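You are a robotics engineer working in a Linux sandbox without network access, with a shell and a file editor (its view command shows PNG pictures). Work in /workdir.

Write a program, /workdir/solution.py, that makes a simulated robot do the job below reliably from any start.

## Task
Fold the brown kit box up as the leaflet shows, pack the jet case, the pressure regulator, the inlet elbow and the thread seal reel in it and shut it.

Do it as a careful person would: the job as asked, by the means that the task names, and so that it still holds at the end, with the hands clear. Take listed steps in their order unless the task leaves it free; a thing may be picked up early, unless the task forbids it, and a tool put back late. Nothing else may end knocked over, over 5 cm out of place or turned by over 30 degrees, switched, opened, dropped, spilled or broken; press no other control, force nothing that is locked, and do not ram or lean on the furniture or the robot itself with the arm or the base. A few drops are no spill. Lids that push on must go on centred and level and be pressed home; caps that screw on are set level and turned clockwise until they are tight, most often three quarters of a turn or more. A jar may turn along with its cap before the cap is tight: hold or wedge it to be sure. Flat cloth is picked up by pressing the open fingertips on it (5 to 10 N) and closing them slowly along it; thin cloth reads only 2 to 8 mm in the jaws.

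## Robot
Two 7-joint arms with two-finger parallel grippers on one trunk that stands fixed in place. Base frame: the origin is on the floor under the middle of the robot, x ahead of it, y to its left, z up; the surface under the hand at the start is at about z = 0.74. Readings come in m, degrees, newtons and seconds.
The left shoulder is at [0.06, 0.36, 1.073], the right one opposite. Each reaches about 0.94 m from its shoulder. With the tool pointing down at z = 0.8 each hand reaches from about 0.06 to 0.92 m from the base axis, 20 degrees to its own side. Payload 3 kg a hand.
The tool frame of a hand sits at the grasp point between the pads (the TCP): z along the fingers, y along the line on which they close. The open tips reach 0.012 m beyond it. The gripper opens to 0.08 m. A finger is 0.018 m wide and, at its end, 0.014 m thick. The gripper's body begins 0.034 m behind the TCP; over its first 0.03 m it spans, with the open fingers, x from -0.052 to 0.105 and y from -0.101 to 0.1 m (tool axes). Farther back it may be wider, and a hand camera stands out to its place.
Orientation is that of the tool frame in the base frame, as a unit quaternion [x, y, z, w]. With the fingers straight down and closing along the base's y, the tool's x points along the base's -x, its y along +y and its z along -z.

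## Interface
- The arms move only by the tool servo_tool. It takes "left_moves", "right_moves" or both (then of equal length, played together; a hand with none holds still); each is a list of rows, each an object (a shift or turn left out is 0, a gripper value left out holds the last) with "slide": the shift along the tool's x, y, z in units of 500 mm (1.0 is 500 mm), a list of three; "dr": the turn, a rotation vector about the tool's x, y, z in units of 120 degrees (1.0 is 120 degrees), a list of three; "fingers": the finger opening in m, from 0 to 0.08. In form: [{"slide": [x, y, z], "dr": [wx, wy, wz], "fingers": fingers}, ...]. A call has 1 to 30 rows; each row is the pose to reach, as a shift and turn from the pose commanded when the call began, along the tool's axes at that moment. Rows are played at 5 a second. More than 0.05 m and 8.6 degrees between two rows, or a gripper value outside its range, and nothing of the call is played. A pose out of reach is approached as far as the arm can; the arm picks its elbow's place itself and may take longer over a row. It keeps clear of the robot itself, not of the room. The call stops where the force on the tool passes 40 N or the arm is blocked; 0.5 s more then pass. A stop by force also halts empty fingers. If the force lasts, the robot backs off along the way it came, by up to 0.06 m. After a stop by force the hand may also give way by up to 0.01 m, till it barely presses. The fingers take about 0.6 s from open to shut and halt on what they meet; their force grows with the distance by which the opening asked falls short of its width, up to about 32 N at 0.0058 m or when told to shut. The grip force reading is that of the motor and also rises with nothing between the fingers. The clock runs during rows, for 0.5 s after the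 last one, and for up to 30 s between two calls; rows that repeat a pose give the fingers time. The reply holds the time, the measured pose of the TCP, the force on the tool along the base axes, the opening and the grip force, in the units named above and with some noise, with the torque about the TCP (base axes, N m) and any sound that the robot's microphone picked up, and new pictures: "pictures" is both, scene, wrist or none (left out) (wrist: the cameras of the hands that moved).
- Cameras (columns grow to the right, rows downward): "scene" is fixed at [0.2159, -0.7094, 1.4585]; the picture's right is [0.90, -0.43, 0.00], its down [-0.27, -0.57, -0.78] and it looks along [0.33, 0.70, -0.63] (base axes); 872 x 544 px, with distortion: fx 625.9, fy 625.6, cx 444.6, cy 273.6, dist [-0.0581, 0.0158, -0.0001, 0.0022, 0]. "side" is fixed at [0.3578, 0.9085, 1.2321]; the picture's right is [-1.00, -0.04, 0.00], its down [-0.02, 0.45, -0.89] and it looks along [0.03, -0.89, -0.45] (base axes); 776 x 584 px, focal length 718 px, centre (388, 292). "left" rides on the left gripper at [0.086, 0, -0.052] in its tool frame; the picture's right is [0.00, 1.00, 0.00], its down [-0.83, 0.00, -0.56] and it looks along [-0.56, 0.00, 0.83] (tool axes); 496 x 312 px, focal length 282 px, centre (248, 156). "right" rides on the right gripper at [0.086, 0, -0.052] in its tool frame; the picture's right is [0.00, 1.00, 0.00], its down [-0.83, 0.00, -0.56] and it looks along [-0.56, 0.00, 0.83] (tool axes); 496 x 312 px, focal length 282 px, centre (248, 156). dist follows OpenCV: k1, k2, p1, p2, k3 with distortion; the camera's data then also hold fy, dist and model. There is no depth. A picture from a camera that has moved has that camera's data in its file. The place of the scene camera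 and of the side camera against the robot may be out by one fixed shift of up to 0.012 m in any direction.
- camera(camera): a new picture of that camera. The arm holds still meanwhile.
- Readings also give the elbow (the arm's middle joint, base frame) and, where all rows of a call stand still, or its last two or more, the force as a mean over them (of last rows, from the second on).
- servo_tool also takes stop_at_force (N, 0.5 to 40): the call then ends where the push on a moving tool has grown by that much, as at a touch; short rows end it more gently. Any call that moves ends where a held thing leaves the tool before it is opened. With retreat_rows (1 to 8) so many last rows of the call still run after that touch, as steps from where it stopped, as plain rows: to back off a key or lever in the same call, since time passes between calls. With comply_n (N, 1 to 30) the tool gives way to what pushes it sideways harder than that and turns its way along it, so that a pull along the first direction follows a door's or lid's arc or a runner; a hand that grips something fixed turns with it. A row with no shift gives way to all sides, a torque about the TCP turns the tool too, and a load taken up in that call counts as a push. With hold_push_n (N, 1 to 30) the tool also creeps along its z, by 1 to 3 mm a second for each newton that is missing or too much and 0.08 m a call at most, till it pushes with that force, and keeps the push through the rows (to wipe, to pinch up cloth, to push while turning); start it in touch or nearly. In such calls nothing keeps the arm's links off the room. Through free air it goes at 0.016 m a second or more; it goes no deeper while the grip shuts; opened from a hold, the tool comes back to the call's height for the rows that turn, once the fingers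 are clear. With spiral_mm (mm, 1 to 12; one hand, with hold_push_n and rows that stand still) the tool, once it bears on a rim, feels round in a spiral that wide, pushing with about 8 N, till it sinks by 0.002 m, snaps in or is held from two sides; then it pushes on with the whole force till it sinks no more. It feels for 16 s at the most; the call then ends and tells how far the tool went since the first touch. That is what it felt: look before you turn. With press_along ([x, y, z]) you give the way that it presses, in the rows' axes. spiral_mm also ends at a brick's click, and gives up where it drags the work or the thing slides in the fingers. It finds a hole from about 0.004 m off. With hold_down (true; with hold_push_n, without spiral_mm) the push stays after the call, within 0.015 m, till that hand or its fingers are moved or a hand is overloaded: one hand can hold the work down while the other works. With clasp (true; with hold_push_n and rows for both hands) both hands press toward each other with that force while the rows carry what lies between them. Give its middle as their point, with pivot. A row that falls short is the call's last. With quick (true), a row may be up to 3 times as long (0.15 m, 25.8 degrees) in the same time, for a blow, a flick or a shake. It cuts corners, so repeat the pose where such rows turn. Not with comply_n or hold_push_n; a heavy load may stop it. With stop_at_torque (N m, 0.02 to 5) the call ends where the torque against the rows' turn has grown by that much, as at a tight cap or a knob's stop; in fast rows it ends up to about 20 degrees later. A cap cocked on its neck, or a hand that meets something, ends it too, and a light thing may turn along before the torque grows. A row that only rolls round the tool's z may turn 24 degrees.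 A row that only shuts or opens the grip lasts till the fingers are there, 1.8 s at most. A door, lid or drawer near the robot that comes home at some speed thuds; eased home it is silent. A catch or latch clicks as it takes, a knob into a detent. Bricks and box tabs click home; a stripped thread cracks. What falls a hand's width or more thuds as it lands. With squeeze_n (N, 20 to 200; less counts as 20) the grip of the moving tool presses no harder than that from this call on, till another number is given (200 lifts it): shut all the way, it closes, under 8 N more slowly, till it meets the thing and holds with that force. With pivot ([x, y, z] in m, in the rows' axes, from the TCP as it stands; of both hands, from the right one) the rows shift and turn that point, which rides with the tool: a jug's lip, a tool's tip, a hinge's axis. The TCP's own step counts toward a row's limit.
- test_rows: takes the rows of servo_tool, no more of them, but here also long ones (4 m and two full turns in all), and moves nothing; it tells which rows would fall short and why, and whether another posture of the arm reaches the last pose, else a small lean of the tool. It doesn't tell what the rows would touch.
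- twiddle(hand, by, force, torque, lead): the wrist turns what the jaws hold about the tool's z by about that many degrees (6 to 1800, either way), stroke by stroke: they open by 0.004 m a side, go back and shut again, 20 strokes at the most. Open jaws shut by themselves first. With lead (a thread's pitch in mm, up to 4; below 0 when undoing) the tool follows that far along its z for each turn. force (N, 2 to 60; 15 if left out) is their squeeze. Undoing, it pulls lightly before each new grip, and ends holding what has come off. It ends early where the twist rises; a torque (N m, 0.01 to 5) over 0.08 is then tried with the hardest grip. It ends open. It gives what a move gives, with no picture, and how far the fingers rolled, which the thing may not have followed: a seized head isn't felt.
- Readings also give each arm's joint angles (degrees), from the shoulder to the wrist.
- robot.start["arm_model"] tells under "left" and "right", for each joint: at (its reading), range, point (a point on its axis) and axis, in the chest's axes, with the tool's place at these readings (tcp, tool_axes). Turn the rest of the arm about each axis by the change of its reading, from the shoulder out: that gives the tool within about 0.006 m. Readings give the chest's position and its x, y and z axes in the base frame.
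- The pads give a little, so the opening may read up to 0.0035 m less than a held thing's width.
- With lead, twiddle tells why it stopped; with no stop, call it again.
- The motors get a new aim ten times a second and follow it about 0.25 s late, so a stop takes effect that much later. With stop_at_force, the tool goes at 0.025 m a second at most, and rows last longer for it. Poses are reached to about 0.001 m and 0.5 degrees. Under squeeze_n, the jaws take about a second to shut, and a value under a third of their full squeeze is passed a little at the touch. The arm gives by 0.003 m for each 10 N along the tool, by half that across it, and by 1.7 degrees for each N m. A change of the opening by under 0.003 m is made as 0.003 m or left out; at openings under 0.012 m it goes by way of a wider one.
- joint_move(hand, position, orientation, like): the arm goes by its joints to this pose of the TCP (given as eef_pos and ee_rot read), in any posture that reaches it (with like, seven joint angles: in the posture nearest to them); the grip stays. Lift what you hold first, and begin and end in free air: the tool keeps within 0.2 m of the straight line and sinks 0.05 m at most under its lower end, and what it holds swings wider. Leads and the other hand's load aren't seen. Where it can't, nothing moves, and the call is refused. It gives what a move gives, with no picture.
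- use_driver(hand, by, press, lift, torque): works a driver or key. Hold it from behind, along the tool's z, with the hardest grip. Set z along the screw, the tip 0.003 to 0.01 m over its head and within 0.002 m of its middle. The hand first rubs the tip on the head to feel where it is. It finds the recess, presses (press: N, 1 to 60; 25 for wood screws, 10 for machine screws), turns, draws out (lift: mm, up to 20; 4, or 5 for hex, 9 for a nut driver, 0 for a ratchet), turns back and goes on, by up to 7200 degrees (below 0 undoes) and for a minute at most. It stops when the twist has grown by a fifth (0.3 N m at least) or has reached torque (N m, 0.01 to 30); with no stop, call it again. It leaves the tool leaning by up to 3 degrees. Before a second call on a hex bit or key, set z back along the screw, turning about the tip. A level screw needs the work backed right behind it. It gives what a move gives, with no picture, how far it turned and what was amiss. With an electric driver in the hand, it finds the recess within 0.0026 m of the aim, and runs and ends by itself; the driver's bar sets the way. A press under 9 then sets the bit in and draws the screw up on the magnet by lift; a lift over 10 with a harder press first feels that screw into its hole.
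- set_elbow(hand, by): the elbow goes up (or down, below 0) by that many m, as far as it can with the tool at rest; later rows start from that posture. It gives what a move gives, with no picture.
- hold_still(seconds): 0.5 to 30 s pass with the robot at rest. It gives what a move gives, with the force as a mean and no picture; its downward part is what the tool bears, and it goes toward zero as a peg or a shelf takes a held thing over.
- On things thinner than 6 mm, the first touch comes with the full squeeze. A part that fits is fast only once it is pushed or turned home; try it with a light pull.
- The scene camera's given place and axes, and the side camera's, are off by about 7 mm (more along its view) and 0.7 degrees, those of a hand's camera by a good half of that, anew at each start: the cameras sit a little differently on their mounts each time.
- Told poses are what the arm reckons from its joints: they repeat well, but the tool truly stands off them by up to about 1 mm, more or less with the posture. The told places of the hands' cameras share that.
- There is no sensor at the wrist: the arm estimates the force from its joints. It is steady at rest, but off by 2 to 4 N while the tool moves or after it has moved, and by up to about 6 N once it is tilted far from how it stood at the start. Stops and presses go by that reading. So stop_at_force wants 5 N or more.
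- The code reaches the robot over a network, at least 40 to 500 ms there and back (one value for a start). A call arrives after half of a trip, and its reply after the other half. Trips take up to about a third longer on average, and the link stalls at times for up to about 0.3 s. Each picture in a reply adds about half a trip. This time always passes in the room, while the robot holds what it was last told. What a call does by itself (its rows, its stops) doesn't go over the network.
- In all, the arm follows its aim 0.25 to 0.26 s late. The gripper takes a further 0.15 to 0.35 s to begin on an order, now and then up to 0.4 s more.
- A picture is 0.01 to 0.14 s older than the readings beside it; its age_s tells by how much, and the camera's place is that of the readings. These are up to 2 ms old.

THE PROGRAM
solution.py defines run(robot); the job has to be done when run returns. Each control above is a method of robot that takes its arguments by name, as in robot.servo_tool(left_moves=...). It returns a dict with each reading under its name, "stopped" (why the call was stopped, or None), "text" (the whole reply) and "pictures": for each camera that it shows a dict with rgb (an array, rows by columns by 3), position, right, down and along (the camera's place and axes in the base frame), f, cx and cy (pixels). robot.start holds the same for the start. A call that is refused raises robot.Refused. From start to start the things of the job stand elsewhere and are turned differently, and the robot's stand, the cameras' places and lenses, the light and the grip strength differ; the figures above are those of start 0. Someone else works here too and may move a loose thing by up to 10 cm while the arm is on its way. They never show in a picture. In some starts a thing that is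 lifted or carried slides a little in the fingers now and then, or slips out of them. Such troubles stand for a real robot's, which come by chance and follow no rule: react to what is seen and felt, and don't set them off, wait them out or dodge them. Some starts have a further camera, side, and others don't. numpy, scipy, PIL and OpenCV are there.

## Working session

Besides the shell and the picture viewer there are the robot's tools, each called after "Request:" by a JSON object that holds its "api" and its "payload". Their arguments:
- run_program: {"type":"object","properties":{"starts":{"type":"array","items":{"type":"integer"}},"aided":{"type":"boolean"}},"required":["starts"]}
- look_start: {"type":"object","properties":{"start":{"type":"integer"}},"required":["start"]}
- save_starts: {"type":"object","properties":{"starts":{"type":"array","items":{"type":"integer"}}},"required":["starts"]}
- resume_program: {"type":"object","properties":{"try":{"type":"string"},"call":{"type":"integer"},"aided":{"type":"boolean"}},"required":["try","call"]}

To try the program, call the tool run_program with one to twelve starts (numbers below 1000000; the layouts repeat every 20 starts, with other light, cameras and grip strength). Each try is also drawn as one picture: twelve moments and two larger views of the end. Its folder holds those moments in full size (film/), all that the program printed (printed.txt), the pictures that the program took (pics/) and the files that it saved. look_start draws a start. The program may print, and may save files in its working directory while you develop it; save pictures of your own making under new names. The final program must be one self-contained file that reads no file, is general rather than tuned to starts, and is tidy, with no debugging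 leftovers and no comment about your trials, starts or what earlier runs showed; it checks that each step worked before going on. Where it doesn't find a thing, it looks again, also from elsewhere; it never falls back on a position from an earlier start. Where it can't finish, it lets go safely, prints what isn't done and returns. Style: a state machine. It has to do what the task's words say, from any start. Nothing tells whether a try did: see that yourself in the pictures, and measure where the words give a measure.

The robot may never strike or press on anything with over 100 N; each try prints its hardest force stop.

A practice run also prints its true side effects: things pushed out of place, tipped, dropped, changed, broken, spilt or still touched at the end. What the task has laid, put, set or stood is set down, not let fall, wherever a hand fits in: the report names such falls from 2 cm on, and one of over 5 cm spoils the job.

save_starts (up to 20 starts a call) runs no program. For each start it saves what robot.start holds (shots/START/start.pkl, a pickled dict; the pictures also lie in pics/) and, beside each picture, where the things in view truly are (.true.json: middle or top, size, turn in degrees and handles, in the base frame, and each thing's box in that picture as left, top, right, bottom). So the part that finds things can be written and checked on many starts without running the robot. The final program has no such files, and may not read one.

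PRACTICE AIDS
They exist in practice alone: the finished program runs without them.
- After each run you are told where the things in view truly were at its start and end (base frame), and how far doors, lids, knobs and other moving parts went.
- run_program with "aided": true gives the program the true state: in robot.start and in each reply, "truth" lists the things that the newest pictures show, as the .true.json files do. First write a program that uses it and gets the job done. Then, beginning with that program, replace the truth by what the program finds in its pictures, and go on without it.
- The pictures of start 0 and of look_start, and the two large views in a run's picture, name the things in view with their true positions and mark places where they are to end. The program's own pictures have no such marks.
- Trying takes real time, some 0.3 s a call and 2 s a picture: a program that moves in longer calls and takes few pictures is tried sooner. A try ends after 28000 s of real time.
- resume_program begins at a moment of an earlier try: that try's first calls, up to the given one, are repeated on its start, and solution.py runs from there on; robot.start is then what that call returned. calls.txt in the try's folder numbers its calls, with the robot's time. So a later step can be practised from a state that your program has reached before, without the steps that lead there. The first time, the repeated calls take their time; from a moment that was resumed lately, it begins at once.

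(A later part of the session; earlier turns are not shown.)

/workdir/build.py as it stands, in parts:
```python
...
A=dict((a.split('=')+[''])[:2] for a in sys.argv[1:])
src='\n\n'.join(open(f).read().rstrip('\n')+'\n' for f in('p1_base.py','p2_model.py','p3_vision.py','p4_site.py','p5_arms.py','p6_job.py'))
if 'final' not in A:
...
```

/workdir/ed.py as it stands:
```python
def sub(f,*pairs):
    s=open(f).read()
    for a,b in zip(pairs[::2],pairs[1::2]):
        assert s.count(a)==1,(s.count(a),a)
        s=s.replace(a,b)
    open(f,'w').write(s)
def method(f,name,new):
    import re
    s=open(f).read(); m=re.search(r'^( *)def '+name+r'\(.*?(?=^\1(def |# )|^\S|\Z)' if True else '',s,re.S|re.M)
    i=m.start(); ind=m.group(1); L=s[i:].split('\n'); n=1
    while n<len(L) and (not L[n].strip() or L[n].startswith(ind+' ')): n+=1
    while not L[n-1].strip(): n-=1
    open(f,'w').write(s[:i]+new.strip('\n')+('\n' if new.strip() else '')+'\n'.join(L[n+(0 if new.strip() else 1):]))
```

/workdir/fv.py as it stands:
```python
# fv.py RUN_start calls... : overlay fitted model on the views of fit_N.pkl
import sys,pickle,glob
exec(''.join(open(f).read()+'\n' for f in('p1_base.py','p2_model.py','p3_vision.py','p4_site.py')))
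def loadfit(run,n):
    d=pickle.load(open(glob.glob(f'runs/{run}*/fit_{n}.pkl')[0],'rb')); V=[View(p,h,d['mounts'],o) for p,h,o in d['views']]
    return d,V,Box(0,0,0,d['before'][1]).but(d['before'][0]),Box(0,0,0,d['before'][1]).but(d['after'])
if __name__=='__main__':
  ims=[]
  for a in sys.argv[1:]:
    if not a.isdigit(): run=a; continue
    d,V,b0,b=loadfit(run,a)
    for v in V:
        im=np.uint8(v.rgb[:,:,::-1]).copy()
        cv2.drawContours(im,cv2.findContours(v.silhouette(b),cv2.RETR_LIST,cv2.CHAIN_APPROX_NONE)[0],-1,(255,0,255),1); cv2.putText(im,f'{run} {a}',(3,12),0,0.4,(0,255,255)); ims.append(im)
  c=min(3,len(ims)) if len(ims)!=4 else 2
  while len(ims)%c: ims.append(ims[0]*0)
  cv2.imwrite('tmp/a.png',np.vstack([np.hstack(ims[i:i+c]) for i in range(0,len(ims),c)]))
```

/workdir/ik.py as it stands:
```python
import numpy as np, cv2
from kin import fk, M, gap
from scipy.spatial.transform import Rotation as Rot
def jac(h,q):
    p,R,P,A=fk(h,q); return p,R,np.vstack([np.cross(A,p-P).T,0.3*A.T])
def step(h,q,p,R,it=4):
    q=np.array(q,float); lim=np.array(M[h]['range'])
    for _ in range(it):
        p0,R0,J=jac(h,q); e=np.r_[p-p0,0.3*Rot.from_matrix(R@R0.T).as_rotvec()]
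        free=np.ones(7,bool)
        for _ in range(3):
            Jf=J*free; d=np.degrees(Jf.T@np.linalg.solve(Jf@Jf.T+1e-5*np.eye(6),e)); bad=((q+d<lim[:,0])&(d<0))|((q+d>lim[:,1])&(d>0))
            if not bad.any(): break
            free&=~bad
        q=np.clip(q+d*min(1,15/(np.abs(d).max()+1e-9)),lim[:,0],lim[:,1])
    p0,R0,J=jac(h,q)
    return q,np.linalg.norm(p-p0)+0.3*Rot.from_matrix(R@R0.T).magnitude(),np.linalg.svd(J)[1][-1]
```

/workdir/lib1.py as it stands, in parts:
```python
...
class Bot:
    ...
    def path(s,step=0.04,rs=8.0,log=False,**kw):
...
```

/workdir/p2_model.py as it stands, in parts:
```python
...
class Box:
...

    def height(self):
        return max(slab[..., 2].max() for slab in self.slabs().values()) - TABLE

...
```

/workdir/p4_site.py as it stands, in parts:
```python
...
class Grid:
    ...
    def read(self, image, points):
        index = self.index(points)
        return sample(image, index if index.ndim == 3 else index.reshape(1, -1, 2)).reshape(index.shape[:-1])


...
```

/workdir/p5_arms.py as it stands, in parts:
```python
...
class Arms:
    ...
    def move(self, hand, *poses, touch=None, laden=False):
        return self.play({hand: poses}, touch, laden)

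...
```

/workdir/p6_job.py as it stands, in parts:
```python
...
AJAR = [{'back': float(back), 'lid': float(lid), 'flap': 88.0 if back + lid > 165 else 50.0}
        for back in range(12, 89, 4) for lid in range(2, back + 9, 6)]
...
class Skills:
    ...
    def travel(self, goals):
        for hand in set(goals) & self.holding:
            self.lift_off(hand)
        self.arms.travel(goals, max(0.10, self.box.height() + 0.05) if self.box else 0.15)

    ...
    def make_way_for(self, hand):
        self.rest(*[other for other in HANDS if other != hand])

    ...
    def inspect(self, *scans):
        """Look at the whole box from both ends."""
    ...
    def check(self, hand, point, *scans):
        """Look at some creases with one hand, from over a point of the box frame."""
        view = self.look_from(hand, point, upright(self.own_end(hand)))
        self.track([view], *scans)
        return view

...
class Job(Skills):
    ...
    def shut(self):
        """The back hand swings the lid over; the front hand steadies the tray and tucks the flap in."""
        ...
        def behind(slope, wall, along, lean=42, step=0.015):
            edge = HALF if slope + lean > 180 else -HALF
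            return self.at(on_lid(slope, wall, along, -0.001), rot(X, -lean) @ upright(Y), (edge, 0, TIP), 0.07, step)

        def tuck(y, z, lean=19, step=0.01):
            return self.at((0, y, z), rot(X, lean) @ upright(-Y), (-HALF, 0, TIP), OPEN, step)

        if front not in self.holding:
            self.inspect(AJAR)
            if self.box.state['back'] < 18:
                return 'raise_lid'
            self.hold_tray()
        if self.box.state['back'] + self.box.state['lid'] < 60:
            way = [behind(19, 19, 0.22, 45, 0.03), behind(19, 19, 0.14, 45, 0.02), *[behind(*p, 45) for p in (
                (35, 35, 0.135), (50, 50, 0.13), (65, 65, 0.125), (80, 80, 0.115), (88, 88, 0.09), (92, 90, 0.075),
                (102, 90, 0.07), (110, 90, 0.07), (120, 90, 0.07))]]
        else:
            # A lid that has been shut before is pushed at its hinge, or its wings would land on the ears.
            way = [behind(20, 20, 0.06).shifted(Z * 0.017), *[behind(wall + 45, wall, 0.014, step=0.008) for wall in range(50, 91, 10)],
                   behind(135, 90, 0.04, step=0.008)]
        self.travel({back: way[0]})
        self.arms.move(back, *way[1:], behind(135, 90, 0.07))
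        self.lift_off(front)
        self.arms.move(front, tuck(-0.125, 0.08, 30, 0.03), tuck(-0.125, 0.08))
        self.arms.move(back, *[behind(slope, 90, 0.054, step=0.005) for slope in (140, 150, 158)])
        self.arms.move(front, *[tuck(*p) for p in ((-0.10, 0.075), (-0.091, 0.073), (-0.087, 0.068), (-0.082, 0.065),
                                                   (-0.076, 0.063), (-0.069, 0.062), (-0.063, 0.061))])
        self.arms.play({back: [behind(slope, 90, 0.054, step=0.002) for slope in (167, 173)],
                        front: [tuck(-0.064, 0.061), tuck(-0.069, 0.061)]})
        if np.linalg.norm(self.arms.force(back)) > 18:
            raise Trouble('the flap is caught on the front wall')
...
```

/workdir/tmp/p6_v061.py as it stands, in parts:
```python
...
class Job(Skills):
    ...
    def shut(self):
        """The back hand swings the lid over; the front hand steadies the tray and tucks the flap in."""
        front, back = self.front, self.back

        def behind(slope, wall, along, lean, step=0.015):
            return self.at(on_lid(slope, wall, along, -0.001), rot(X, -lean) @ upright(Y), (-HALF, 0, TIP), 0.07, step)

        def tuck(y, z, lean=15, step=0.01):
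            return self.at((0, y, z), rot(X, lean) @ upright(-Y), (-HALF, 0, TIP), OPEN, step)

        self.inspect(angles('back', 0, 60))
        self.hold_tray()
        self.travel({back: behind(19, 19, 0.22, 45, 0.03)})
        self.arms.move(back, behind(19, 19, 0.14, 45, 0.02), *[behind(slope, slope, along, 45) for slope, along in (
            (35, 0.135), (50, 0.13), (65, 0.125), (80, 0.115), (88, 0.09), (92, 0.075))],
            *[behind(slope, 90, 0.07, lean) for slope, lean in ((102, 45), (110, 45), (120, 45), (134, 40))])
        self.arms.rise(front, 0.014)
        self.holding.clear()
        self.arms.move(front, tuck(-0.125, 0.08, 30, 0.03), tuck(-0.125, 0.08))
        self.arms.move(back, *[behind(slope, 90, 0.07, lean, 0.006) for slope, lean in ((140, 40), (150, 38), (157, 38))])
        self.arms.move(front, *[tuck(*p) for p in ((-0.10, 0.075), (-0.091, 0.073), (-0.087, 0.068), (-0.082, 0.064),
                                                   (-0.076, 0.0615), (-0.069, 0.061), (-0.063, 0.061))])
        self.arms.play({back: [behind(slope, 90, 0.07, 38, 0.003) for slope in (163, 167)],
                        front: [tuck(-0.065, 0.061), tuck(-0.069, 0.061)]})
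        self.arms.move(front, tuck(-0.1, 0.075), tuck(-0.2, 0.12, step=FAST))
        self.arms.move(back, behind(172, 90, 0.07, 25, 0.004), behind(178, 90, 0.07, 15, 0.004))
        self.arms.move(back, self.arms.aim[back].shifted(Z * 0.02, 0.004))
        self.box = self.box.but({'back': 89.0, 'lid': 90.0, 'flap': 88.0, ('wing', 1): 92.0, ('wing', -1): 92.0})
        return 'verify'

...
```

```bash
cd /workdir && cat > tmp/e.py <<'EOF'
from ed import *
sub('p6_job.py', """        if self.box.state['back'] + self.box.state['lid'] < 60:
            way = [behind(19, 19, 0.22, 45, 0.03), behind(19, 19, 0.14, 45, 0.02), *[behind(*p, 45) for p in (
""", """        if self.box.state['back'] + self.box.state['lid'] < 80:
            way = [behind(19, 19, 0.14, 45, 0.02), *[behind(*p, 45) for p in (
""", """        self.travel({back: way[0]})
        self.arms.move(back, *way[1:], behind(135, 90, 0.07))
""", """        self.travel({back: behind(19, 19, 0.22, 45, 0.03)})
        self.arms.move(back, *way, behind(135, 90, 0.07))
""")
EOF
python3 -c "import sys; sys.path.insert(0,'.'); exec(open('tmp/e.py').read())" && python3 build.py max=5 && (timeout 500 python3 mock.py 3 | tail -12 | cut -c1-200); python3 fv.py 085_start55 535
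```

```text
#0 t0 STATE survey;#6 t4 STATE calibrate;#18 t16 STATE clear;#29 t34 STATE clear;#39 t49 STATE clear;#39 t49 STATE near_side;#67 t99 STATE shift;#77 t119 STATE shift;#80 t122 STATE far_side;#108 t170 
locking the front wall: the tabs have not clicked home
The box is folded, packed and shut.
time 1054.9000000000015 pics 91
```

View /workdir/tmp/a.png

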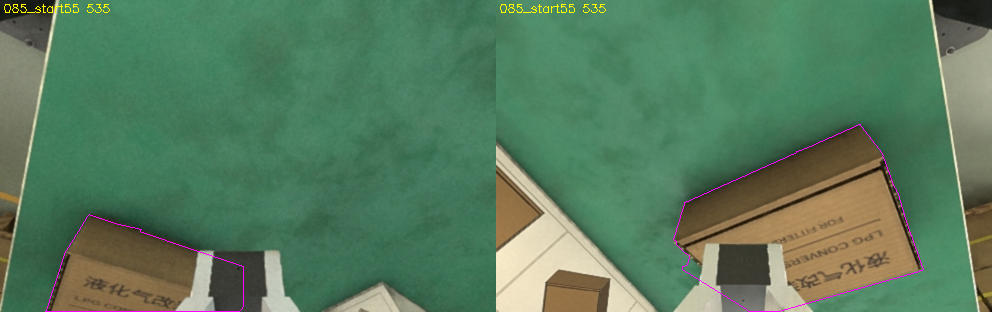

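```bash
cd /workdir && cat > tmp/e.py <<'EOF'
from ed import *
s=open('p6_job.py').read()
s=s.replace("self.box.state['back'] + self.box.state['lid']","self.box.lid_slope()")
open('p6_job.py','w').write(s)
sub('p2_model.py', """    def height(self):
""", """    def lid_slope(self):
        \"\"\"0 degrees with the lid flat on the table, 180 with the box shut.\"\"\"
        return self.state['back'] + self.state['lid']

    def height(self):
""")
sub('p6_job.py', """        self.inspect(AJAR)
        if self.box.lid_slope() < 172:
""", """        self.inspect(AJAR)
        if self.box.lid_slope() > 160:
            self.make_way_for(self.back)
            self.check(self.back, (0, 0.05, 0.2), AJAR)     # from behind, the lid's edge shows against the table
        if self.box.lid_slope() < 174:
""")
EOF
python3 -c "import sys; sys.path.insert(0,'.'); exec(open('tmp/e.py').read())" && python3 build.py max=5 && (timeout 500 python3 mock.py 4 | tail -3 | cut -c1-200)
```

```text
locking the front wall: the tabs have not clicked home
The box is folded, packed and shut.
time 1063.5000000000016 pics 92
```

Request:
{"api": "run_program", "payload": {"starts": [100,101,102,103,104,105,106,107,108,109,110,111], "aided": true}}

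```text
start 100: the program ran to its end; ended at 904 s after 495 calls; force stops 0; side effects: none; picture: runs/086_start100/film.png
truly, at the start (base frame, m): brown kit box middle [0.538, 0.105, 0.741], turned 156.0 degrees; jet case middle [0.443, -0.28, 0.75], turned -94.0 degrees; brown kit box inside top [0.537, 0.104, 0.742], turned 156.0 degrees; pressure regulator middle [0.643, -0.352, 0.751], turned -113.0 degrees; inlet elbow middle [0.555, 0.383, 0.75], turned 9.0 degrees; thread seal reel middle [0.405, 0.411, 0.749], turned 77.0 degrees; brown kit box left lid wing middle [0.557, -0.128, 0.741], turned to 0.0 degrees (shut 90.0, open 0.0); brown kit box left back ear middle [0.607, -0.038, 0.741], turned to 0.0 degrees (shut 90.0, open 0.0); brown kit box right front ear middle [0.469, 0.25, 0.741], turned to -0.0 degrees (shut 90.0, open 0.0); brown kit box lid middle [0.456, -0.08, 0.741], turned to 0.0 degrees (shut 90.0, open 0.0); brown kit box inner wall middle [0.602, 0.251, 0.741], turned to -0.0 degrees (shut 90.0, open 0.0); brown kit box back wall middle [0.496, 0.01, 0.741], turned to -0.0 degrees (shut 90.0, open 0.0); brown kit box lid flap middle [0.418, -0.167, 0.741], turned to 0.0 degrees (shut 90.0, open 0.0); brown kit box wall top middle [0.591, 0.225, 0.741], turned to -0.0 degrees (shut 90.0, open 0.0); leaflet middle [0.815, -0.048, 0.873], turned -97.0 degrees; brown kit box front wall middle [0.579, 0.2, 0.741], turned to -0.0 degrees (shut 90.0, open 0.0)
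truly, at the end (base frame, m): brown kit box middle [0.486, 0.059, 0.741], turned 180.0 degrees; jet case middle [0.442, 0.082, 0.752], turned 180.0 degrees; brown kit box inside top [0.486, 0.058, 0.742], turned 180.0 degrees; pressure regulator middle [0.529, 0.078, 0.753], turned 180.0 degrees; inlet elbow middle [0.446, 0.029, 0.753], turned -93.0 degrees; thread seal reel middle [0.522, 0.025, 0.751], turned 17.0 degrees; brown kit box wall top middle [0.486, 0.135, 0.792], turned to 88.7 degrees (shut 90.0, open 0.0); brown kit box front wall middle [0.486, 0.138, 0.767], turned to 89.4 degrees (shut 90.0, open 0.0); brown kit box lid flap middle [0.486, 0.128, 0.773], turned to 88.1 degrees (shut 90.0, open 0.0); brown kit box inner wall middle [0.486, 0.131, 0.767], turned to 90.5 degrees (shut 90.0, open 0.0); brown kit box right front ear middle [0.419, 0.135, 0.767], turned to 89.6 degrees (shut 90.0, open 0.0); brown kit box left front ear middle [0.554, 0.134, 0.767], turned to 89.6 degrees (shut 90.0, open 0.0); brown kit box lid middle [0.486, 0.053, 0.793], turned to 91.5 degrees (shut 90.0, open 0.0)
truly, parts that move: brown kit box left lid wing turns from 90 (shut) to 0 (open) degrees: 0 at the start, 0 to 171.7 on the way, 96.9 at the end; brown kit box left back ear turns from 90 (shut) to 0 (open) degrees: 0 at the start, -45.6 to 155.4 on the way, 89.4 at the end; brown kit box right front ear turns from 90 (shut) to 0 (open) degrees: -0 at the start, -50.7 to 156 on the way, 89.6 at the end; brown kit box lid turns from 90 (shut) to 0 (open) degrees: 0 at the start, -4.4 to 91.5 on the way, 91.5 at the end; brown kit box inner wall turns from 90 (shut) to 0 (open) degrees: -0 at the start, -0 to 109.3 on the way, 90.5 at the end; brown kit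 box back wall turns from 90 (shut) to 0 (open) degrees: -0 at the start, -0.3 to 90.5 on the way, 87.6 at the end; brown kit box lid flap turns from 90 (shut) to 0 (open) degrees: 0 at the start, -0.2 to 117 on the way, 88.1 at the end; brown kit box wall top turns from 90 (shut) to 0 (open) degrees: -0 at the start, -0 to 98.1 on the way, 88.7 at the end
The box is folded, packed and shut.

start 101: the program ran to its end; ended at 1053 s after 528 calls; force stops 0; side effects: none; picture: runs/086_start101/film.png
truly, at the start (base frame, m): brown kit box middle [0.457, -0.109, 0.741], turned 25.0 degrees; jet case middle [0.373, -0.407, 0.75], turned 147.0 degrees; brown kit box inside top [0.456, -0.107, 0.742], turned 25.0 degrees; pressure regulator middle [0.473, -0.433, 0.751], turned -29.0 degrees; inlet elbow middle [0.452, 0.286, 0.75], turned -82.0 degrees; thread seal reel middle [0.605, 0.2, 0.749], turned -133.0 degrees; leaflet middle [0.782, -0.008, 0.873], turned -90.0 degrees; brown kit box right back ear middle [0.524, 0.036, 0.741], turned to 0.0 degrees (shut 90.0, open 0.0); brown kit box right lid wing middle [0.472, 0.125, 0.741], turned to 0.0 degrees (shut 90.0, open 0.0); brown kit box left front ear middle [0.39, -0.254, 0.741], turned to -0.0 degrees (shut 90.0, open 0.0); brown kit box inner wall middle [0.523, -0.253, 0.741], turned to -0.0 degrees (shut 90.0, open 0.0); brown kit box wall top middle [0.512, -0.228, 0.741], turned to -0.0 degrees (shut 90.0, open 0.0); brown kit box front wall middle [0.5, -0.203, 0.741], turned to -0.0 degrees (shut 90.0, open 0.0); brown kit box right side middle [0.567, -0.058, 0.741], turned to 0.0 degrees (shut 90.0, open 0.0); brown kit box left side middle [0.346, -0.16, 0.741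], turned to 0.0 degrees (shut 90.0, open 0.0); brown kit box back wall middle [0.413, -0.015, 0.741], turned to -0.0 degrees (shut 90.0, open 0.0)
truly, at the end (base frame, m): brown kit box middle [0.466, -0.055, 0.741], turned 0.0 degrees; jet case middle [0.42, -0.08, 0.752], turned 180.0 degrees; brown kit box inside top [0.466, -0.054, 0.742], turned 0.0 degrees; pressure regulator middle [0.51, -0.077, 0.753], turned 0.0 degrees; inlet elbow middle [0.426, -0.019, 0.753], turned -177.0 degrees; thread seal reel middle [0.504, -0.018, 0.751], turned -168.0 degrees; brown kit box wall top middle [0.466, -0.131, 0.792], turned to 90.1 degrees (shut 90.0, open 0.0); brown kit box front wall middle [0.466, -0.134, 0.767], turned to 89.4 degrees (shut 90.0, open 0.0); brown kit box inner wall middle [0.466, -0.128, 0.767], turned to 89.1 degrees (shut 90.0, open 0.0); brown kit box right front ear middle [0.533, -0.131, 0.766], turned to 89.6 degrees (shut 90.0, open 0.0); brown kit box lid flap middle [0.466, -0.124, 0.767], turned to 86.2 degrees (shut 90.0, open 0.0); brown kit box left front ear middle [0.399, -0.131, 0.767], turned to 89.6 degrees (shut 90.0, open 0.0); brown kit box lid middle [0.466, -0.049, 0.79], turned to 93.6 degrees (shut 90.0, open 0.0)
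truly, parts that move: brown kit box right back ear turns from 90 (shut) to 0 (open) degrees: 0 at the start, -60.2 to 155.3 on the way, 89.5 at the end; brown kit box right lid wing turns from 90 (shut) to 0 (open) degrees: 0 at the start, 0 to 169.2 on the way, 96.5 at the end; brown kit box left front ear turns from 90 (shut) to 0 (open) degrees: -0 at the start, -67.5 to 156.6 on the way, 89.6 at the end; brown kit box inner wall turns from 90 (shut) to 0 (open) degrees: -0 at the start, -0 to 101.3 on the way, 89.1 at the end; brown kit box wall top turns from 90 (shut) to 0 (open) degrees: -0 at the start, -0 to 98.2 on the way, 90.1 at the end; brown kit box front wall turns from 90 (shut) to 0 (open) degrees: -0 at the start, -0.2 to 90.2 on the way, 89.4 at the end; brown kit box right side turns from 90 (shut) to 0 (open) degrees: 0 at the start, 0 to 159.9 on the way, 90.3 at the end; brown kit box left side turns from 90 (shut) to 0 (open) degrees: 0 at the start, 0 to 162.1 on the way, 89.8 at the end
packing: the thread seal reel is not between the fingers
The box is folded, packed and shut.

start 102: the program ran to its end; ended at 1048 s after 618 calls; force stops 0; side effects: none; picture: runs/086_start102/film.png
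truly, at the start (base frame, m): brown kit box middle [0.559, -0.165, 0.741], turned -7.0 degrees; jet case middle [0.438, -0.383, 0.75], turned 7.0 degrees; brown kit box inside top [0.559, -0.164, 0.742], turned -7.0 degrees; pressure regulator middle [0.588, -0.544, 0.751], turned 115.0 degrees; inlet elbow middle [0.442, 0.221, 0.75], turned -62.0 degrees; thread seal reel middle [0.591, 0.226, 0.749], turned -168.0 degrees; brown kit box inner wall middle [0.54, -0.323, 0.741], turned to -0.0 degrees (shut 90.0, open 0.0); brown kit box wall top middle [0.543, -0.296, 0.741], turned to -0.0 degrees (shut 90.0, open 0.0); brown kit box front wall middle [0.546, -0.268, 0.741], turned to -0.0 degrees (shut 90.0, open 0.0); brown kit box right front ear middle [0.667, -0.283, 0.741], turned to -0.0 degrees (shut 90.0, open 0.0); brown kit box left front ear middle [0.426, -0.255, 0.741], turned to -0.0 degrees (shut 90.0, open 0.0); brown kit box right side middle [0.679, -0.179, 0.741], turned to 0.0 degrees (shut 90.0, open 0.0); brown kit box lid flap middle [0.594, 0.13, 0.741], turned to 0.0 degrees (shut 90.0, open 0.0); brown kit box lid middle [0.582, 0.036, 0.741], turned to 0.0 degrees (shut 90.0, open 0.0); brown kit box right lid wing middle [0.694, 0.026, 0.741], turned to 0.0 degrees (shut 90.0, open 0.0); brown kit box left side middle [0.438, -0.151, 0.741], turned to 0.0 degrees (shut 90.0, open 0.0)
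truly, at the end (base frame, m): brown kit box middle [0.545, -0.06, 0.741], turned 2.0 degrees; jet case middle [0.498, -0.082, 0.752], turned 2.0 degrees; brown kit box inside top [0.545, -0.058, 0.742], turned 2.0 degrees; pressure regulator middle [0.588, -0.078, 0.753], turned 3.0 degrees; inlet elbow middle [0.505, -0.024, 0.753], turned -174.0 degrees; thread seal reel middle [0.581, -0.018, 0.751], turned 160.0 degrees; brown kit box wall top middle [0.548, -0.135, 0.792], turned to 91.9 degrees (shut 90.0, open 0.0); brown kit box left front ear middle [0.481, -0.137, 0.767], turned to 89.6 degrees (shut 90.0, open 0.0); brown kit box front wall middle [0.548, -0.138, 0.767], turned to 89.4 degrees (shut 90.0, open 0.0); brown kit box inner wall middle [0.548, -0.132, 0.767], turned to 87.3 degrees (shut 90.0, open 0.0); brown kit box lid flap middle [0.548, -0.128, 0.77], turned to 87.1 degrees (shut 90.0, open 0.0); brown kit box right front ear middle [0.615, -0.133, 0.767], turned to 89.6 degrees (shut 90.0, open 0.0); brown kit box lid middle [0.545, -0.053, 0.791], turned to 92.6 degrees (shut 90.0, open 0.0); brown kit box left lid wing middle [0.455, -0.06, 0.772], turned to 96.4 degrees (shut 90.0, open 0.0); brown kit box left side middle [0.449, -0.063, 0.767], turned to 89.7 degrees (shut 90.0, open 0.0)
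truly, parts that move: brown kit box inner wall turns from 90 (shut) to 0 (open) degrees: -0 at the start, -0 to 96.7 on the way, 87.3 at the end; brown kit box wall top turns from 90 (shut) to 0 (open) degrees: -0 at the start, -0 to 98.5 on the way, 91.9 at the end; brown kit box front wall turns from 90 (shut) to 0 (open) degrees: -0 at the start, -0.2 to 90.3 on the way, 89.4 at the end; brown kit box right front ear turns from 90 (shut) to 0 (open) degrees: -0 at the start, -45.1 to 156.1 on the way, 89.6 at the end; brown kit box left front ear turns from 90 (shut) to 0 (open) degrees: -0 at the start, -66.4 to 156.1 on the way, 89.6 at the end; brown kit box right side turns from 90 (shut) to 0 (open) degrees: 0 at the start, 0 to 155.8 on the way, 89.4 at the end; brown kit box lid flap turns from 90 (shut) to 0 (open) degrees: 0 at the start, -0.2 to 112.7 on the way, 87.1 at the end; brown kit box lid turns from 90 (shut) to 0 (open) degrees: 0 at the start, -4.5 to 92.6 on the way, 92.6 at the end
making room: a finger met something by the thread seal reel
locking the front wall: the inner wall does not close on the ears
the flap: the card is not between the fingers
packing: stopped in row 15 (left hand): the held thing left the tool; the commanded pose is now the measured one
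The box is folded, packed and shut.

start 103: the program ran to its end; ended at 933 s after 492 calls; force stops 0; side effects: none; picture: runs/086_start103/film.png
truly, at the start (base frame, m): brown kit box middle [0.452, -0.16, 0.741], turned -12.0 degrees; jet case middle [0.412, -0.441, 0.75], turned -152.0 degrees; brown kit box inside top [0.452, -0.159, 0.742], turned -12.0 degrees; pressure regulator middle [0.648, -0.521, 0.751], turned -42.0 degrees; inlet elbow middle [0.393, 0.168, 0.75], turned 80.0 degrees; thread seal reel middle [0.458, 0.314, 0.749], turned 142.0 degrees; brown kit box inner wall middle [0.419, -0.316, 0.741], turned to -0.0 degrees (shut 90.0, open 0.0); brown kit box right front ear middle [0.549, -0.287, 0.741], turned to -0.0 degrees (shut 90.0, open 0.0); brown kit box wall top middle [0.424, -0.289, 0.741], turned to -0.0 degrees (shut 90.0, open 0.0); brown kit box front wall middle [0.43, -0.261, 0.741], turned to -0.0 degrees (shut 90.0, open 0.0); leaflet middle [0.754, -0.083, 0.873], turned -87.0 degrees; brown kit box right lid wing middle [0.604, 0.018, 0.741], turned to 0.0 degrees (shut 90.0, open 0.0); brown kit box lid flap middle [0.513, 0.131, 0.741], turned to 0.0 degrees (shut 90.0, open 0.0); brown kit box right side middle [0.571, -0.185, 0.741], turned to 0.0 degrees (shut 90.0, open 0.0); brown kit box lid middle [0.494, 0.038, 0.741], turned to 0.0 degrees (shut 90.0, open 0.0); brown kit box left front ear middle [0.311, -0.237, 0.741], turned to -0.0 degrees (shut 90.0, open 0.0)
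truly, at the end (base frame, m): brown kit box middle [0.432, -0.056, 0.741], turned 1.0 degrees; jet case middle [0.388, -0.079, 0.752], turned -179.0 degrees; brown kit box inside top [0.432, -0.055, 0.742], turned 1.0 degrees; pressure regulator middle [0.475, -0.077, 0.753], turned 0.0 degrees; inlet elbow middle [0.391, -0.022, 0.753], turned 1.0 degrees; thread seal reel middle [0.467, -0.016, 0.751], turned 114.0 degrees; brown kit box wall top middle [0.433, -0.132, 0.791], turned to 95.5 degrees (shut 90.0, open 0.0); brown kit box front wall middle [0.434, -0.134, 0.767], turned to 89.5 degrees (shut 90.0, open 0.0); brown kit box right front ear middle [0.5, -0.13, 0.766], turned to 89.6 degrees (shut 90.0, open 0.0); brown kit box lid flap middle [0.433, -0.124, 0.771], turned to 87.4 degrees (shut 90.0, open 0.0); brown kit box inner wall middle [0.433, -0.128, 0.766], turned to 83.6 degrees (shut 90.0, open 0.0); brown kit box left front ear middle [0.366, -0.133, 0.766], turned to 89.6 degrees (shut 90.0, open 0.0); brown kit box lid middle [0.431, -0.05, 0.792], turned to 92.4 degrees (shut 90.0, open 0.0)
truly, parts that move: brown kit box inner wall turns from 90 (shut) to 0 (open) degrees: -0 at the start, -0 to 100.3 on the way, 83.6 at the end; brown kit box right front ear turns from 90 (shut) to 0 (open) degrees: -0 at the start, -55.9 to 155.8 on the way, 89.6 at the end; brown kit box wall top turns from 90 (shut) to 0 (open) degrees: -0 at the start, -0 to 98.1 on the way, 95.5 at the end; brown kit box front wall turns from 90 (shut) to 0 (open) degrees: -0 at the start, -0.2 to 90 on the way, 89.5 at the end; brown kit box right lid wing turns from 90 (shut) to 0 (open) degrees: 0 at the start, 0 to 170.2 on the way, 96.8 at the end; brown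 kit box lid flap turns from 90 (shut) to 0 (open) degrees: 0 at the start, -0.2 to 104.1 on the way, 87.4 at the end; brown kit box right side turns from 90 (shut) to 0 (open) degrees: 0 at the start, 0 to 158.7 on the way, 90 at the end; brown kit box lid turns from 90 (shut) to 0 (open) degrees: 0 at the start, -4.5 to 92.4 on the way, 92.4 at the end
The box is folded, packed and shut.

start 104: the program ran to its end; ended at 945 s after 513 calls; force stops 0; side effects: none; picture: runs/086_start104/film.png
truly, at the start (base frame, m): brown kit box middle [0.463, -0.148, 0.741], turned 12.0 degrees; jet case middle [0.46, -0.501, 0.75], turned 100.0 degrees; brown kit box inside top [0.462, -0.146, 0.742], turned 12.0 degrees; pressure regulator middle [0.597, -0.509, 0.751], turned -10.0 degrees; inlet elbow middle [0.523, 0.218, 0.75], turned 110.0 degrees; thread seal reel middle [0.634, 0.121, 0.749], turned 136.0 degrees; brown kit box right lid wing middle [0.528, 0.077, 0.741], turned to 0.0 degrees (shut 90.0, open 0.0); brown kit box right back ear middle [0.559, -0.021, 0.741], turned to 0.0 degrees (shut 90.0, open 0.0); brown kit box lid middle [0.419, 0.05, 0.741], turned to 0.0 degrees (shut 90.0, open 0.0); brown kit box lid flap middle [0.399, 0.143, 0.741], turned to 0.0 degrees (shut 90.0, open 0.0); brown kit box back wall middle [0.44, -0.047, 0.741], turned to -0.0 degrees (shut 90.0, open 0.0); brown kit box right side middle [0.581, -0.122, 0.741], turned to 0.0 degrees (shut 90.0, open 0.0); brown kit box inner wall middle [0.497, -0.303, 0.741], turned to -0.0 degrees (shut 90.0, open 0.0); brown kit box wall top middle [0.491, -0.276, 0.741], turned to -0.0 degrees (shut 90.0, open 0.0); brown kit box left lid wing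 middle [0.309, 0.029, 0.741], turned to 0.0 degrees (shut 90.0, open 0.0); brown kit box front wall middle [0.485, -0.249, 0.741], turned to -0.0 degrees (shut 90.0, open 0.0)
truly, at the end (base frame, m): brown kit box middle [0.52, -0.058, 0.741], turned 2.0 degrees; jet case middle [0.473, -0.082, 0.752], turned 2.0 degrees; brown kit box inside top [0.52, -0.057, 0.742], turned 2.0 degrees; pressure regulator middle [0.563, -0.08, 0.753], turned 1.0 degrees; inlet elbow middle [0.478, -0.024, 0.753], turned 91.0 degrees; thread seal reel middle [0.555, -0.02, 0.751], turned 107.0 degrees; brown kit box wall top middle [0.522, -0.134, 0.792], turned to 89.7 degrees (shut 90.0, open 0.0); brown kit box left front ear middle [0.454, -0.136, 0.767], turned to 89.6 degrees (shut 90.0, open 0.0); brown kit box front wall middle [0.522, -0.137, 0.767], turned to 89.4 degrees (shut 90.0, open 0.0); brown kit box lid flap middle [0.522, -0.127, 0.773], turned to 88.1 degrees (shut 90.0, open 0.0); brown kit box inner wall middle [0.522, -0.13, 0.767], turned to 89.5 degrees (shut 90.0, open 0.0); brown kit box right front ear middle [0.589, -0.132, 0.767], turned to 89.6 degrees (shut 90.0, open 0.0); brown kit box lid middle [0.52, -0.052, 0.793], turned to 91.5 degrees (shut 90.0, open 0.0)
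truly, parts that move: brown kit box right lid wing turns from 90 (shut) to 0 (open) degrees: 0 at the start, 0 to 171.4 on the way, 96.9 at the end; brown kit box right back ear turns from 90 (shut) to 0 (open) degrees: 0 at the start, -49.2 to 156 on the way, 89.4 at the end; brown kit box lid turns from 90 (shut) to 0 (open) degrees: 0 at the start, -4.3 to 91.5 on the way, 91.5 at the end; brown kit box lid flap turns from 90 (shut) to 0 (open) degrees: 0 at the start, -0.2 to 104.3 on the way, 88.1 at the end; brown kit box back wall turns from 90 (shut) to 0 (open) degrees: -0 at the start, -1.6 to 90.5 on the way, 87.5 at the end; brown kit box right side turns from 90 (shut) to 0 (open) degrees: 0 at the start, 0 to 156.7 on the way, 89.2 at the end; brown kit box inner wall turns from 90 (shut) to 0 (open) degrees: -0 at the start, -0 to 106.1 on the way, 89.5 at the end; brown kit box wall top turns from 90 (shut) to 0 (open) degrees: -0 at the start, -0 to 98.1 on the way, 89.7 at the end
The box is folded, packed and shut.

start 105: the program ran to its end; ended at 1098 s after 499 calls; force stops 0; side effects: none; picture: runs/086_start105/film.png
truly, at the start (base frame, m): brown kit box middle [0.448, -0.161, 0.741], turned -17.0 degrees; jet case middle [0.675, -0.449, 0.75], turned 84.0 degrees; brown kit box inside top [0.448, -0.16, 0.742], turned -17.0 degrees; pressure regulator middle [0.484, -0.418, 0.751], turned 88.0 degrees; inlet elbow middle [0.373, 0.216, 0.75], turned -85.0 degrees; thread seal reel middle [0.536, 0.203, 0.749], turned -136.0 degrees; brown kit box inner wall middle [0.401, -0.314, 0.741], turned to -0.0 degrees (shut 90.0, open 0.0); brown kit box right front ear middle [0.533, -0.297, 0.741], turned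 to -0.0 degrees (shut 90.0, open 0.0); brown kit box left lid wing middle [0.401, 0.068, 0.741], turned to 0.0 degrees (shut 90.0, open 0.0); brown kit box wall top middle [0.409, -0.287, 0.741], turned to -0.0 degrees (shut 90.0, open 0.0); brown kit box front wall middle [0.418, -0.26, 0.741], turned to -0.0 degrees (shut 90.0, open 0.0); brown kit box left back ear middle [0.362, -0.028, 0.741], turned to 0.0 degrees (shut 90.0, open 0.0); brown kit box lid middle [0.507, 0.032, 0.741], turned to 0.0 degrees (shut 90.0, open 0.0); brown kit box back wall middle [0.478, -0.062, 0.741], turned to -0.0 degrees (shut 90.0, open 0.0); brown kit box lid flap middle [0.534, 0.123, 0.741], turned to 0.0 degrees (shut 90.0, open 0.0); brown kit box right side middle [0.564, -0.197, 0.741], turned to 0.0 degrees (shut 90.0, open 0.0)
truly, at the end (base frame, m): brown kit box middle [0.488, -0.059, 0.741], turned 0.0 degrees; jet case middle [0.443, -0.082, 0.752], turned 0.0 degrees; brown kit box inside top [0.488, -0.058, 0.742], turned 0.0 degrees; pressure regulator middle [0.533, -0.08, 0.753], turned 1.0 degrees; inlet elbow middle [0.448, -0.021, 0.753], turned -178.0 degrees; thread seal reel middle [0.526, -0.021, 0.751], turned -166.0 degrees; brown kit box wall top middle [0.489, -0.135, 0.792], turned to 90.5 degrees (shut 90.0, open 0.0); brown kit box front wall middle [0.489, -0.137, 0.767], turned to 89.4 degrees (shut 90.0, open 0.0); brown kit box lid flap middle [0.489, -0.127, 0.772], turned to 87.8 degrees (shut 90.0, open 0.0); brown kit box inner wall middle [0.489, -0.131, 0.767], turned to 88.7 degrees (shut 90.0, open 0.0); brown kit box left front ear middle [0.422, -0.135, 0.766], turned to 89.6 degrees (shut 90.0, open 0.0); brown kit box right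 front ear middle [0.556, -0.134, 0.766], turned to 89.6 degrees (shut 90.0, open 0.0); brown kit box lid middle [0.488, -0.053, 0.792], turned to 91.9 degrees (shut 90.0, open 0.0)
truly, parts that move: brown kit box inner wall turns from 90 (shut) to 0 (open) degrees: -0 at the start, -0 to 106.2 on the way, 88.7 at the end; brown kit box right front ear turns from 90 (shut) to 0 (open) degrees: -0 at the start, -50.6 to 155.9 on the way, 89.6 at the end; brown kit box left lid wing turns from 90 (shut) to 0 (open) degrees: 0 at the start, 0 to 172 on the way, 100.2 at the end; brown kit box wall top turns from 90 (shut) to 0 (open) degrees: -0 at the start, -0 to 98.3 on the way, 90.5 at the end; brown kit box front wall turns from 90 (shut) to 0 (open) degrees: -0 at the start, -0.2 to 90.1 on the way, 89.4 at the end; brown kit box left back ear turns from 90 (shut) to 0 (open) degrees: 0 at the start, -66.8 to 155.5 on the way, 89.5 at the end; brown kit box lid turns from 90 (shut) to 0 (open) degrees: 0 at the start, -4.5 to 91.9 on the way, 91.9 at the end; brown kit box back wall turns from 90 (shut) to 0 (open) degrees: -0 at the start, -1.3 to 90.5 on the way, 87.5 at the end
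The box is folded, packed and shut.

start 106: the program ran to its end; ended at 991 s after 567 calls; force stops 0; side effects: none; picture: runs/086_start106/film.png
truly, at the start (base frame, m): brown kit box middle [0.509, -0.047, 0.741], turned 8.0 degrees; jet case middle [0.464, -0.305, 0.75], turned 32.0 degrees; brown kit box inside top [0.508, -0.046, 0.742], turned 8.0 degrees; pressure regulator middle [0.327, -0.369, 0.751], turned 8.0 degrees; inlet elbow middle [0.418, 0.354, 0.75], turned -140.0 degrees; thread seal reel middle [0.323, 0.28, 0.749], turned -104.0 degrees; brown kit box right lid wing middle [0.591, 0.172, 0.741], turned to 0.0 degrees (shut 90.0, open 0.0); brown kit box lid middle [0.481, 0.153, 0.741], turned to 0.0 degrees (shut 90.0, open 0.0); brown kit box inner wall middle [0.53, -0.205, 0.741], turned to -0.0 degrees (shut 90.0, open 0.0); brown kit box wall top middle [0.526, -0.178, 0.741], turned to -0.0 degrees (shut 90.0, open 0.0); brown kit box lid flap middle [0.468, 0.247, 0.741], turned to 0.0 degrees (shut 90.0, open 0.0); brown kit box right back ear middle [0.615, 0.071, 0.741], turned to 0.0 degrees (shut 90.0, open 0.0); brown kit box back wall middle [0.495, 0.055, 0.741], turned to -0.0 degrees (shut 90.0, open 0.0); leaflet middle [0.779, 0.141, 0.873], turned -79.0 degrees; brown kit box front wall middle [0.523, -0.15, 0.741], turned to -0.0 degrees (shut 90.0, open 0.0); brown kit box right front ear middle [0.643, -0.134, 0.741], turned to -0.0 degrees (shut 90.0, open 0.0)
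truly, at the end (base frame, m): brown kit box middle [0.441, -0.062, 0.741], turned 1.0 degrees; jet case middle [0.397, -0.086, 0.752], turned 1.0 degrees; brown kit box inside top [0.441, -0.061, 0.742], turned 1.0 degrees; pressure regulator middle [0.485, -0.082, 0.753], turned 1.0 degrees; inlet elbow middle [0.401, -0.026, 0.753], turned -177.0 degrees; thread seal reel middle [0.475, -0.024, 0.751], turned -131.0 degrees; brown kit box wall top middle [0.442, -0.138, 0.792], turned to 90.9 degrees (shut 90.0, open 0.0); brown kit box front wall middle [0.442, -0.14, 0.767], turned to 89.4 degrees (shut 90.0, open 0.0); brown kit box right front ear middle [0.509, -0.136, 0.766], turned to 89.6 degrees (shut 90.0, open 0.0); brown kit box inner wall middle [0.442, -0.134, 0.767], turned to 88.3 degrees (shut 90.0, open 0.0); brown kit box lid flap middle [0.442, -0.13, 0.771], turned to 87.4 degrees (shut 90.0, open 0.0); brown kit box left front ear middle [0.375, -0.139, 0.767], turned to 89.6 degrees (shut 90.0, open 0.0); brown kit box lid middle [0.441, -0.056, 0.792], turned to 92.4 degrees (shut 90.0, open 0.0)
truly, parts that move: brown kit box right lid wing turns from 90 (shut) to 0 (open) degrees: 0 at the start, 0 to 170.3 on the way, 95.5 at the end; brown kit box lid turns from 90 (shut) to 0 (open) degrees: 0 at the start, -4.6 to 92.4 on the way, 92.4 at the end; brown kit box inner wall turns from 90 (shut) to 0 (open) degrees: -0 at the start, -0 to 109 on the way, 88.3 at the end; brown kit box wall top turns from 90 (shut) to 0 (open) degrees: -0 at the start, -0 to 98.1 on the way, 90.9 at the end; brown kit box lid flap turns from 90 (shut) to 0 (open) degrees: 0 at the start, -0.2 to 104.4 on the way, 87.4 at the end; brown kit box right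 back ear turns from 90 (shut) to 0 (open) degrees: 0 at the start, -54.8 to 156 on the way, 89.5 at the end; brown kit box back wall turns from 90 (shut) to 0 (open) degrees: -0 at the start, -1.1 to 90.5 on the way, 87.6 at the end; brown kit box front wall turns from 90 (shut) to 0 (open) degrees: -0 at the start, -0.2 to 90.2 on the way, 89.4 at the end
packing: the thread seal reel is not between the fingers
The box is folded, packed and shut.

start 107: the program ran to its end; ended at 919 s after 517 calls; force stops 0; side effects: none; picture: runs/086_start107/film.png
truly, at the start (base frame, m): brown kit box middle [0.445, -0.035, 0.741], turned 159.0 degrees; jet case middle [0.309, -0.386, 0.75], turned 76.0 degrees; brown kit box inside top [0.444, -0.036, 0.742], turned 159.0 degrees; pressure regulator middle [0.568, -0.369, 0.751], turned -75.0 degrees; inlet elbow middle [0.436, 0.382, 0.75], turned 148.0 degrees; thread seal reel middle [0.538, 0.215, 0.749], turned 117.0 degrees; brown kit box inner wall middle [0.503, 0.114, 0.741], turned to -0.0 degrees (shut 90.0, open 0.0); brown kit box left back ear middle [0.52, -0.175, 0.741], turned to 0.0 degrees (shut 90.0, open 0.0); leaflet middle [0.807, 0.03, 0.873], turned -93.0 degrees; brown kit box wall top middle [0.493, 0.088, 0.741], turned to -0.0 degrees (shut 90.0, open 0.0); brown kit box left lid wing middle [0.474, -0.267, 0.741], turned to 0.0 degrees (shut 90.0, open 0.0); brown kit box left front ear middle [0.596, 0.018, 0.741], turned to -0.0 degrees (shut 90.0, open 0.0); brown kit box front wall middle [0.482, 0.062, 0.741], turned to -0.0 degrees (shut 90.0, open 0.0); brown kit box left side middle [0.558, -0.079, 0.741], turned to 0.0 degrees (shut 90.0, open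 0.0); brown kit box back wall middle [0.407, -0.131, 0.741], turned to -0.0 degrees (shut 90.0, open 0.0); brown kit box lid middle [0.371, -0.223, 0.741], turned to 0.0 degrees (shut 90.0, open 0.0)
truly, at the end (base frame, m): brown kit box middle [0.484, 0.062, 0.741], turned -180.0 degrees; jet case middle [0.442, 0.084, 0.752], turned 0.0 degrees; brown kit box inside top [0.484, 0.06, 0.742], turned -180.0 degrees; pressure regulator middle [0.527, 0.081, 0.753], turned 179.0 degrees; inlet elbow middle [0.444, 0.03, 0.753], turned 90.0 degrees; thread seal reel middle [0.52, 0.028, 0.751], turned 89.0 degrees; brown kit box wall top middle [0.484, 0.137, 0.792], turned to 90.6 degrees (shut 90.0, open 0.0); brown kit box front wall middle [0.484, 0.14, 0.767], turned to 89.4 degrees (shut 90.0, open 0.0); brown kit box inner wall middle [0.484, 0.134, 0.767], turned to 88.6 degrees (shut 90.0, open 0.0); brown kit box lid flap middle [0.484, 0.13, 0.771], turned to 87.4 degrees (shut 90.0, open 0.0); brown kit box right front ear middle [0.417, 0.137, 0.767], turned to 89.6 degrees (shut 90.0, open 0.0); brown kit box left front ear middle [0.551, 0.137, 0.767], turned to 89.6 degrees (shut 90.0, open 0.0); brown kit box lid middle [0.484, 0.055, 0.792], turned to 92.4 degrees (shut 90.0, open 0.0)
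truly, parts that move: brown kit box inner wall turns from 90 (shut) to 0 (open) degrees: -0 at the start, -0 to 102 on the way, 88.6 at the end; brown kit box left back ear turns from 90 (shut) to 0 (open) degrees: 0 at the start, -59.9 to 155.2 on the way, 89.5 at the end; brown kit box wall top turns from 90 (shut) to 0 (open) degrees: -0 at the start, -0 to 98.1 on the way, 90.6 at the end; brown kit box left lid wing turns from 90 (shut) to 0 (open) degrees: 0 at the start, 0 to 171.5 on the way, 96.6 at the end; brown kit box left front ear turns from 90 (shut) to 0 (open) degrees: -0 at the start, -59.6 to 156 on the way, 89.6 at the end; brown kit box front wall turns from 90 (shut) to 0 (open) degrees: -0 at the start, -0.2 to 90.2 on the way, 89.4 at the end; brown kit box left side turns from 90 (shut) to 0 (open) degrees: 0 at the start, 0 to 159.9 on the way, 89.7 at the end; brown kit box back wall turns from 90 (shut) to 0 (open) degrees: -0 at the start, -1.2 to 90.5 on the way, 87.6 at the end
The box is folded, packed and shut.

start 108: the program ran to its end; ended at 1014 s after 574 calls; force stops 0; side effects: none; picture: runs/086_start108/film.png
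truly, at the start (base frame, m): brown kit box middle [0.614, -0.14, 0.741], turned 8.0 degrees; jet case middle [0.697, -0.546, 0.75], turned -36.0 degrees; brown kit box inside top [0.614, -0.138, 0.742], turned 8.0 degrees; pressure regulator middle [0.489, -0.471, 0.751], turned 28.0 degrees; inlet elbow middle [0.569, 0.208, 0.75], turned -142.0 degrees; thread seal reel middle [0.818, 0.146, 0.749], turned 125.0 degrees; brown kit box left lid wing middle [0.474, 0.048, 0.741], turned to 0.0 degrees (shut 90.0, open 0.0); brown kit box lid middle [0.585, 0.061, 0.741], turned to 0.0 degrees (shut 90.0, open 0.0); brown kit box left back ear middle [0.479, -0.055, 0.741], turned to 0.0 degrees (shut 90.0, open 0.0); brown kit box back wall middle [0.599, -0.037, 0.741], turned to -0.0 degrees (shut 90.0, open 0.0); brown kit box lid flap middle [0.571, 0.154, 0.741], turned to 0.0 degrees (shut 90.0, open 0.0); brown kit box left front ear middle [0.509, -0.261, 0.741], turned to -0.0 degrees (shut 90.0, open 0.0); brown kit box right lid wing middle [0.695, 0.08, 0.741], turned to 0.0 degrees (shut 90.0, open 0.0); brown kit box left side middle [0.493, -0.157, 0.741], turned to 0.0 degrees (shut 90.0, open 0.0); brown kit box inner wall middle [0.637, -0.297, 0.741], turned to -0.0 degrees (shut 90.0, open 0.0); brown kit box right back ear middle [0.719, -0.021, 0.741], turned to 0.0 degrees (shut 90.0, open 0.0)
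truly, at the end (base frame, m): brown kit box middle [0.565, -0.056, 0.741], turned 2.0 degrees; jet case middle [0.518, -0.082, 0.752], turned 3.0 degrees; brown kit box inside top [0.565, -0.054, 0.742], turned 2.0 degrees; pressure regulator middle [0.609, -0.075, 0.753], turned 3.0 degrees; inlet elbow middle [0.524, -0.022, 0.753], turned -174.0 degrees; thread seal reel middle [0.599, -0.018, 0.751], turned 68.0 degrees; brown kit box wall top middle [0.568, -0.131, 0.792], turned to 89.0 degrees (shut 90.0, open 0.0); brown kit box left front ear middle [0.501, -0.134, 0.767], turned to 89.6 degrees (shut 90.0, open 0.0); brown kit box front wall middle [0.568, -0.134, 0.767], turned to 89.4 degrees (shut 90.0, open 0.0); brown kit box lid flap middle [0.568, -0.124, 0.772], turned to 87.8 degrees (shut 90.0, open 0.0); brown kit box inner wall middle [0.568, -0.128, 0.767], turned to 90.2 degrees (shut 90.0, open 0.0); brown kit box right front ear middle [0.636, -0.128, 0.767], turned to 89.6 degrees (shut 90.0, open 0.0)
truly, parts that move: brown kit box left lid wing turns from 90 (shut) to 0 (open) degrees: 0 at the start, -0.4 to 172 on the way, 97.2 at the end; brown kit box lid turns from 90 (shut) to 0 (open) degrees: 0 at the start, -4.3 to 91.9 on the way, 91.9 at the end; brown kit box left back ear turns from 90 (shut) to 0 (open) degrees: 0 at the start, -67.2 to 155.9 on the way, 89.4 at the end; brown kit box back wall turns from 90 (shut) to 0 (open) degrees: -0 at the start, -0.5 to 90.5 on the way, 87.6 at the end; brown kit box lid flap turns from 90 (shut) to 0 (open) degrees: 0 at the start, -0.2 to 104.4 on the way, 87.8 at the end; brown kit box left front ear turns from 90 (shut) to 0 (open) degrees: -0 at the start, -66.9 to 155.9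 on the way, 89.6 at the end; brown kit box right lid wing turns from 90 (shut) to 0 (open) degrees: 0 at the start, 0 to 172 on the way, 96.7 at the end; brown kit box left side turns from 90 (shut) to 0 (open) degrees: 0 at the start, 0 to 162.1 on the way, 89.2 at the end
making room: the inlet elbow is not between the fingers
the wings: a panel does not come off the table
The box is folded, packed and shut.

start 109: the program ran to its end; ended at 1076 s after 527 calls; force stops 0; side effects: none; picture: runs/086_start109/film.png
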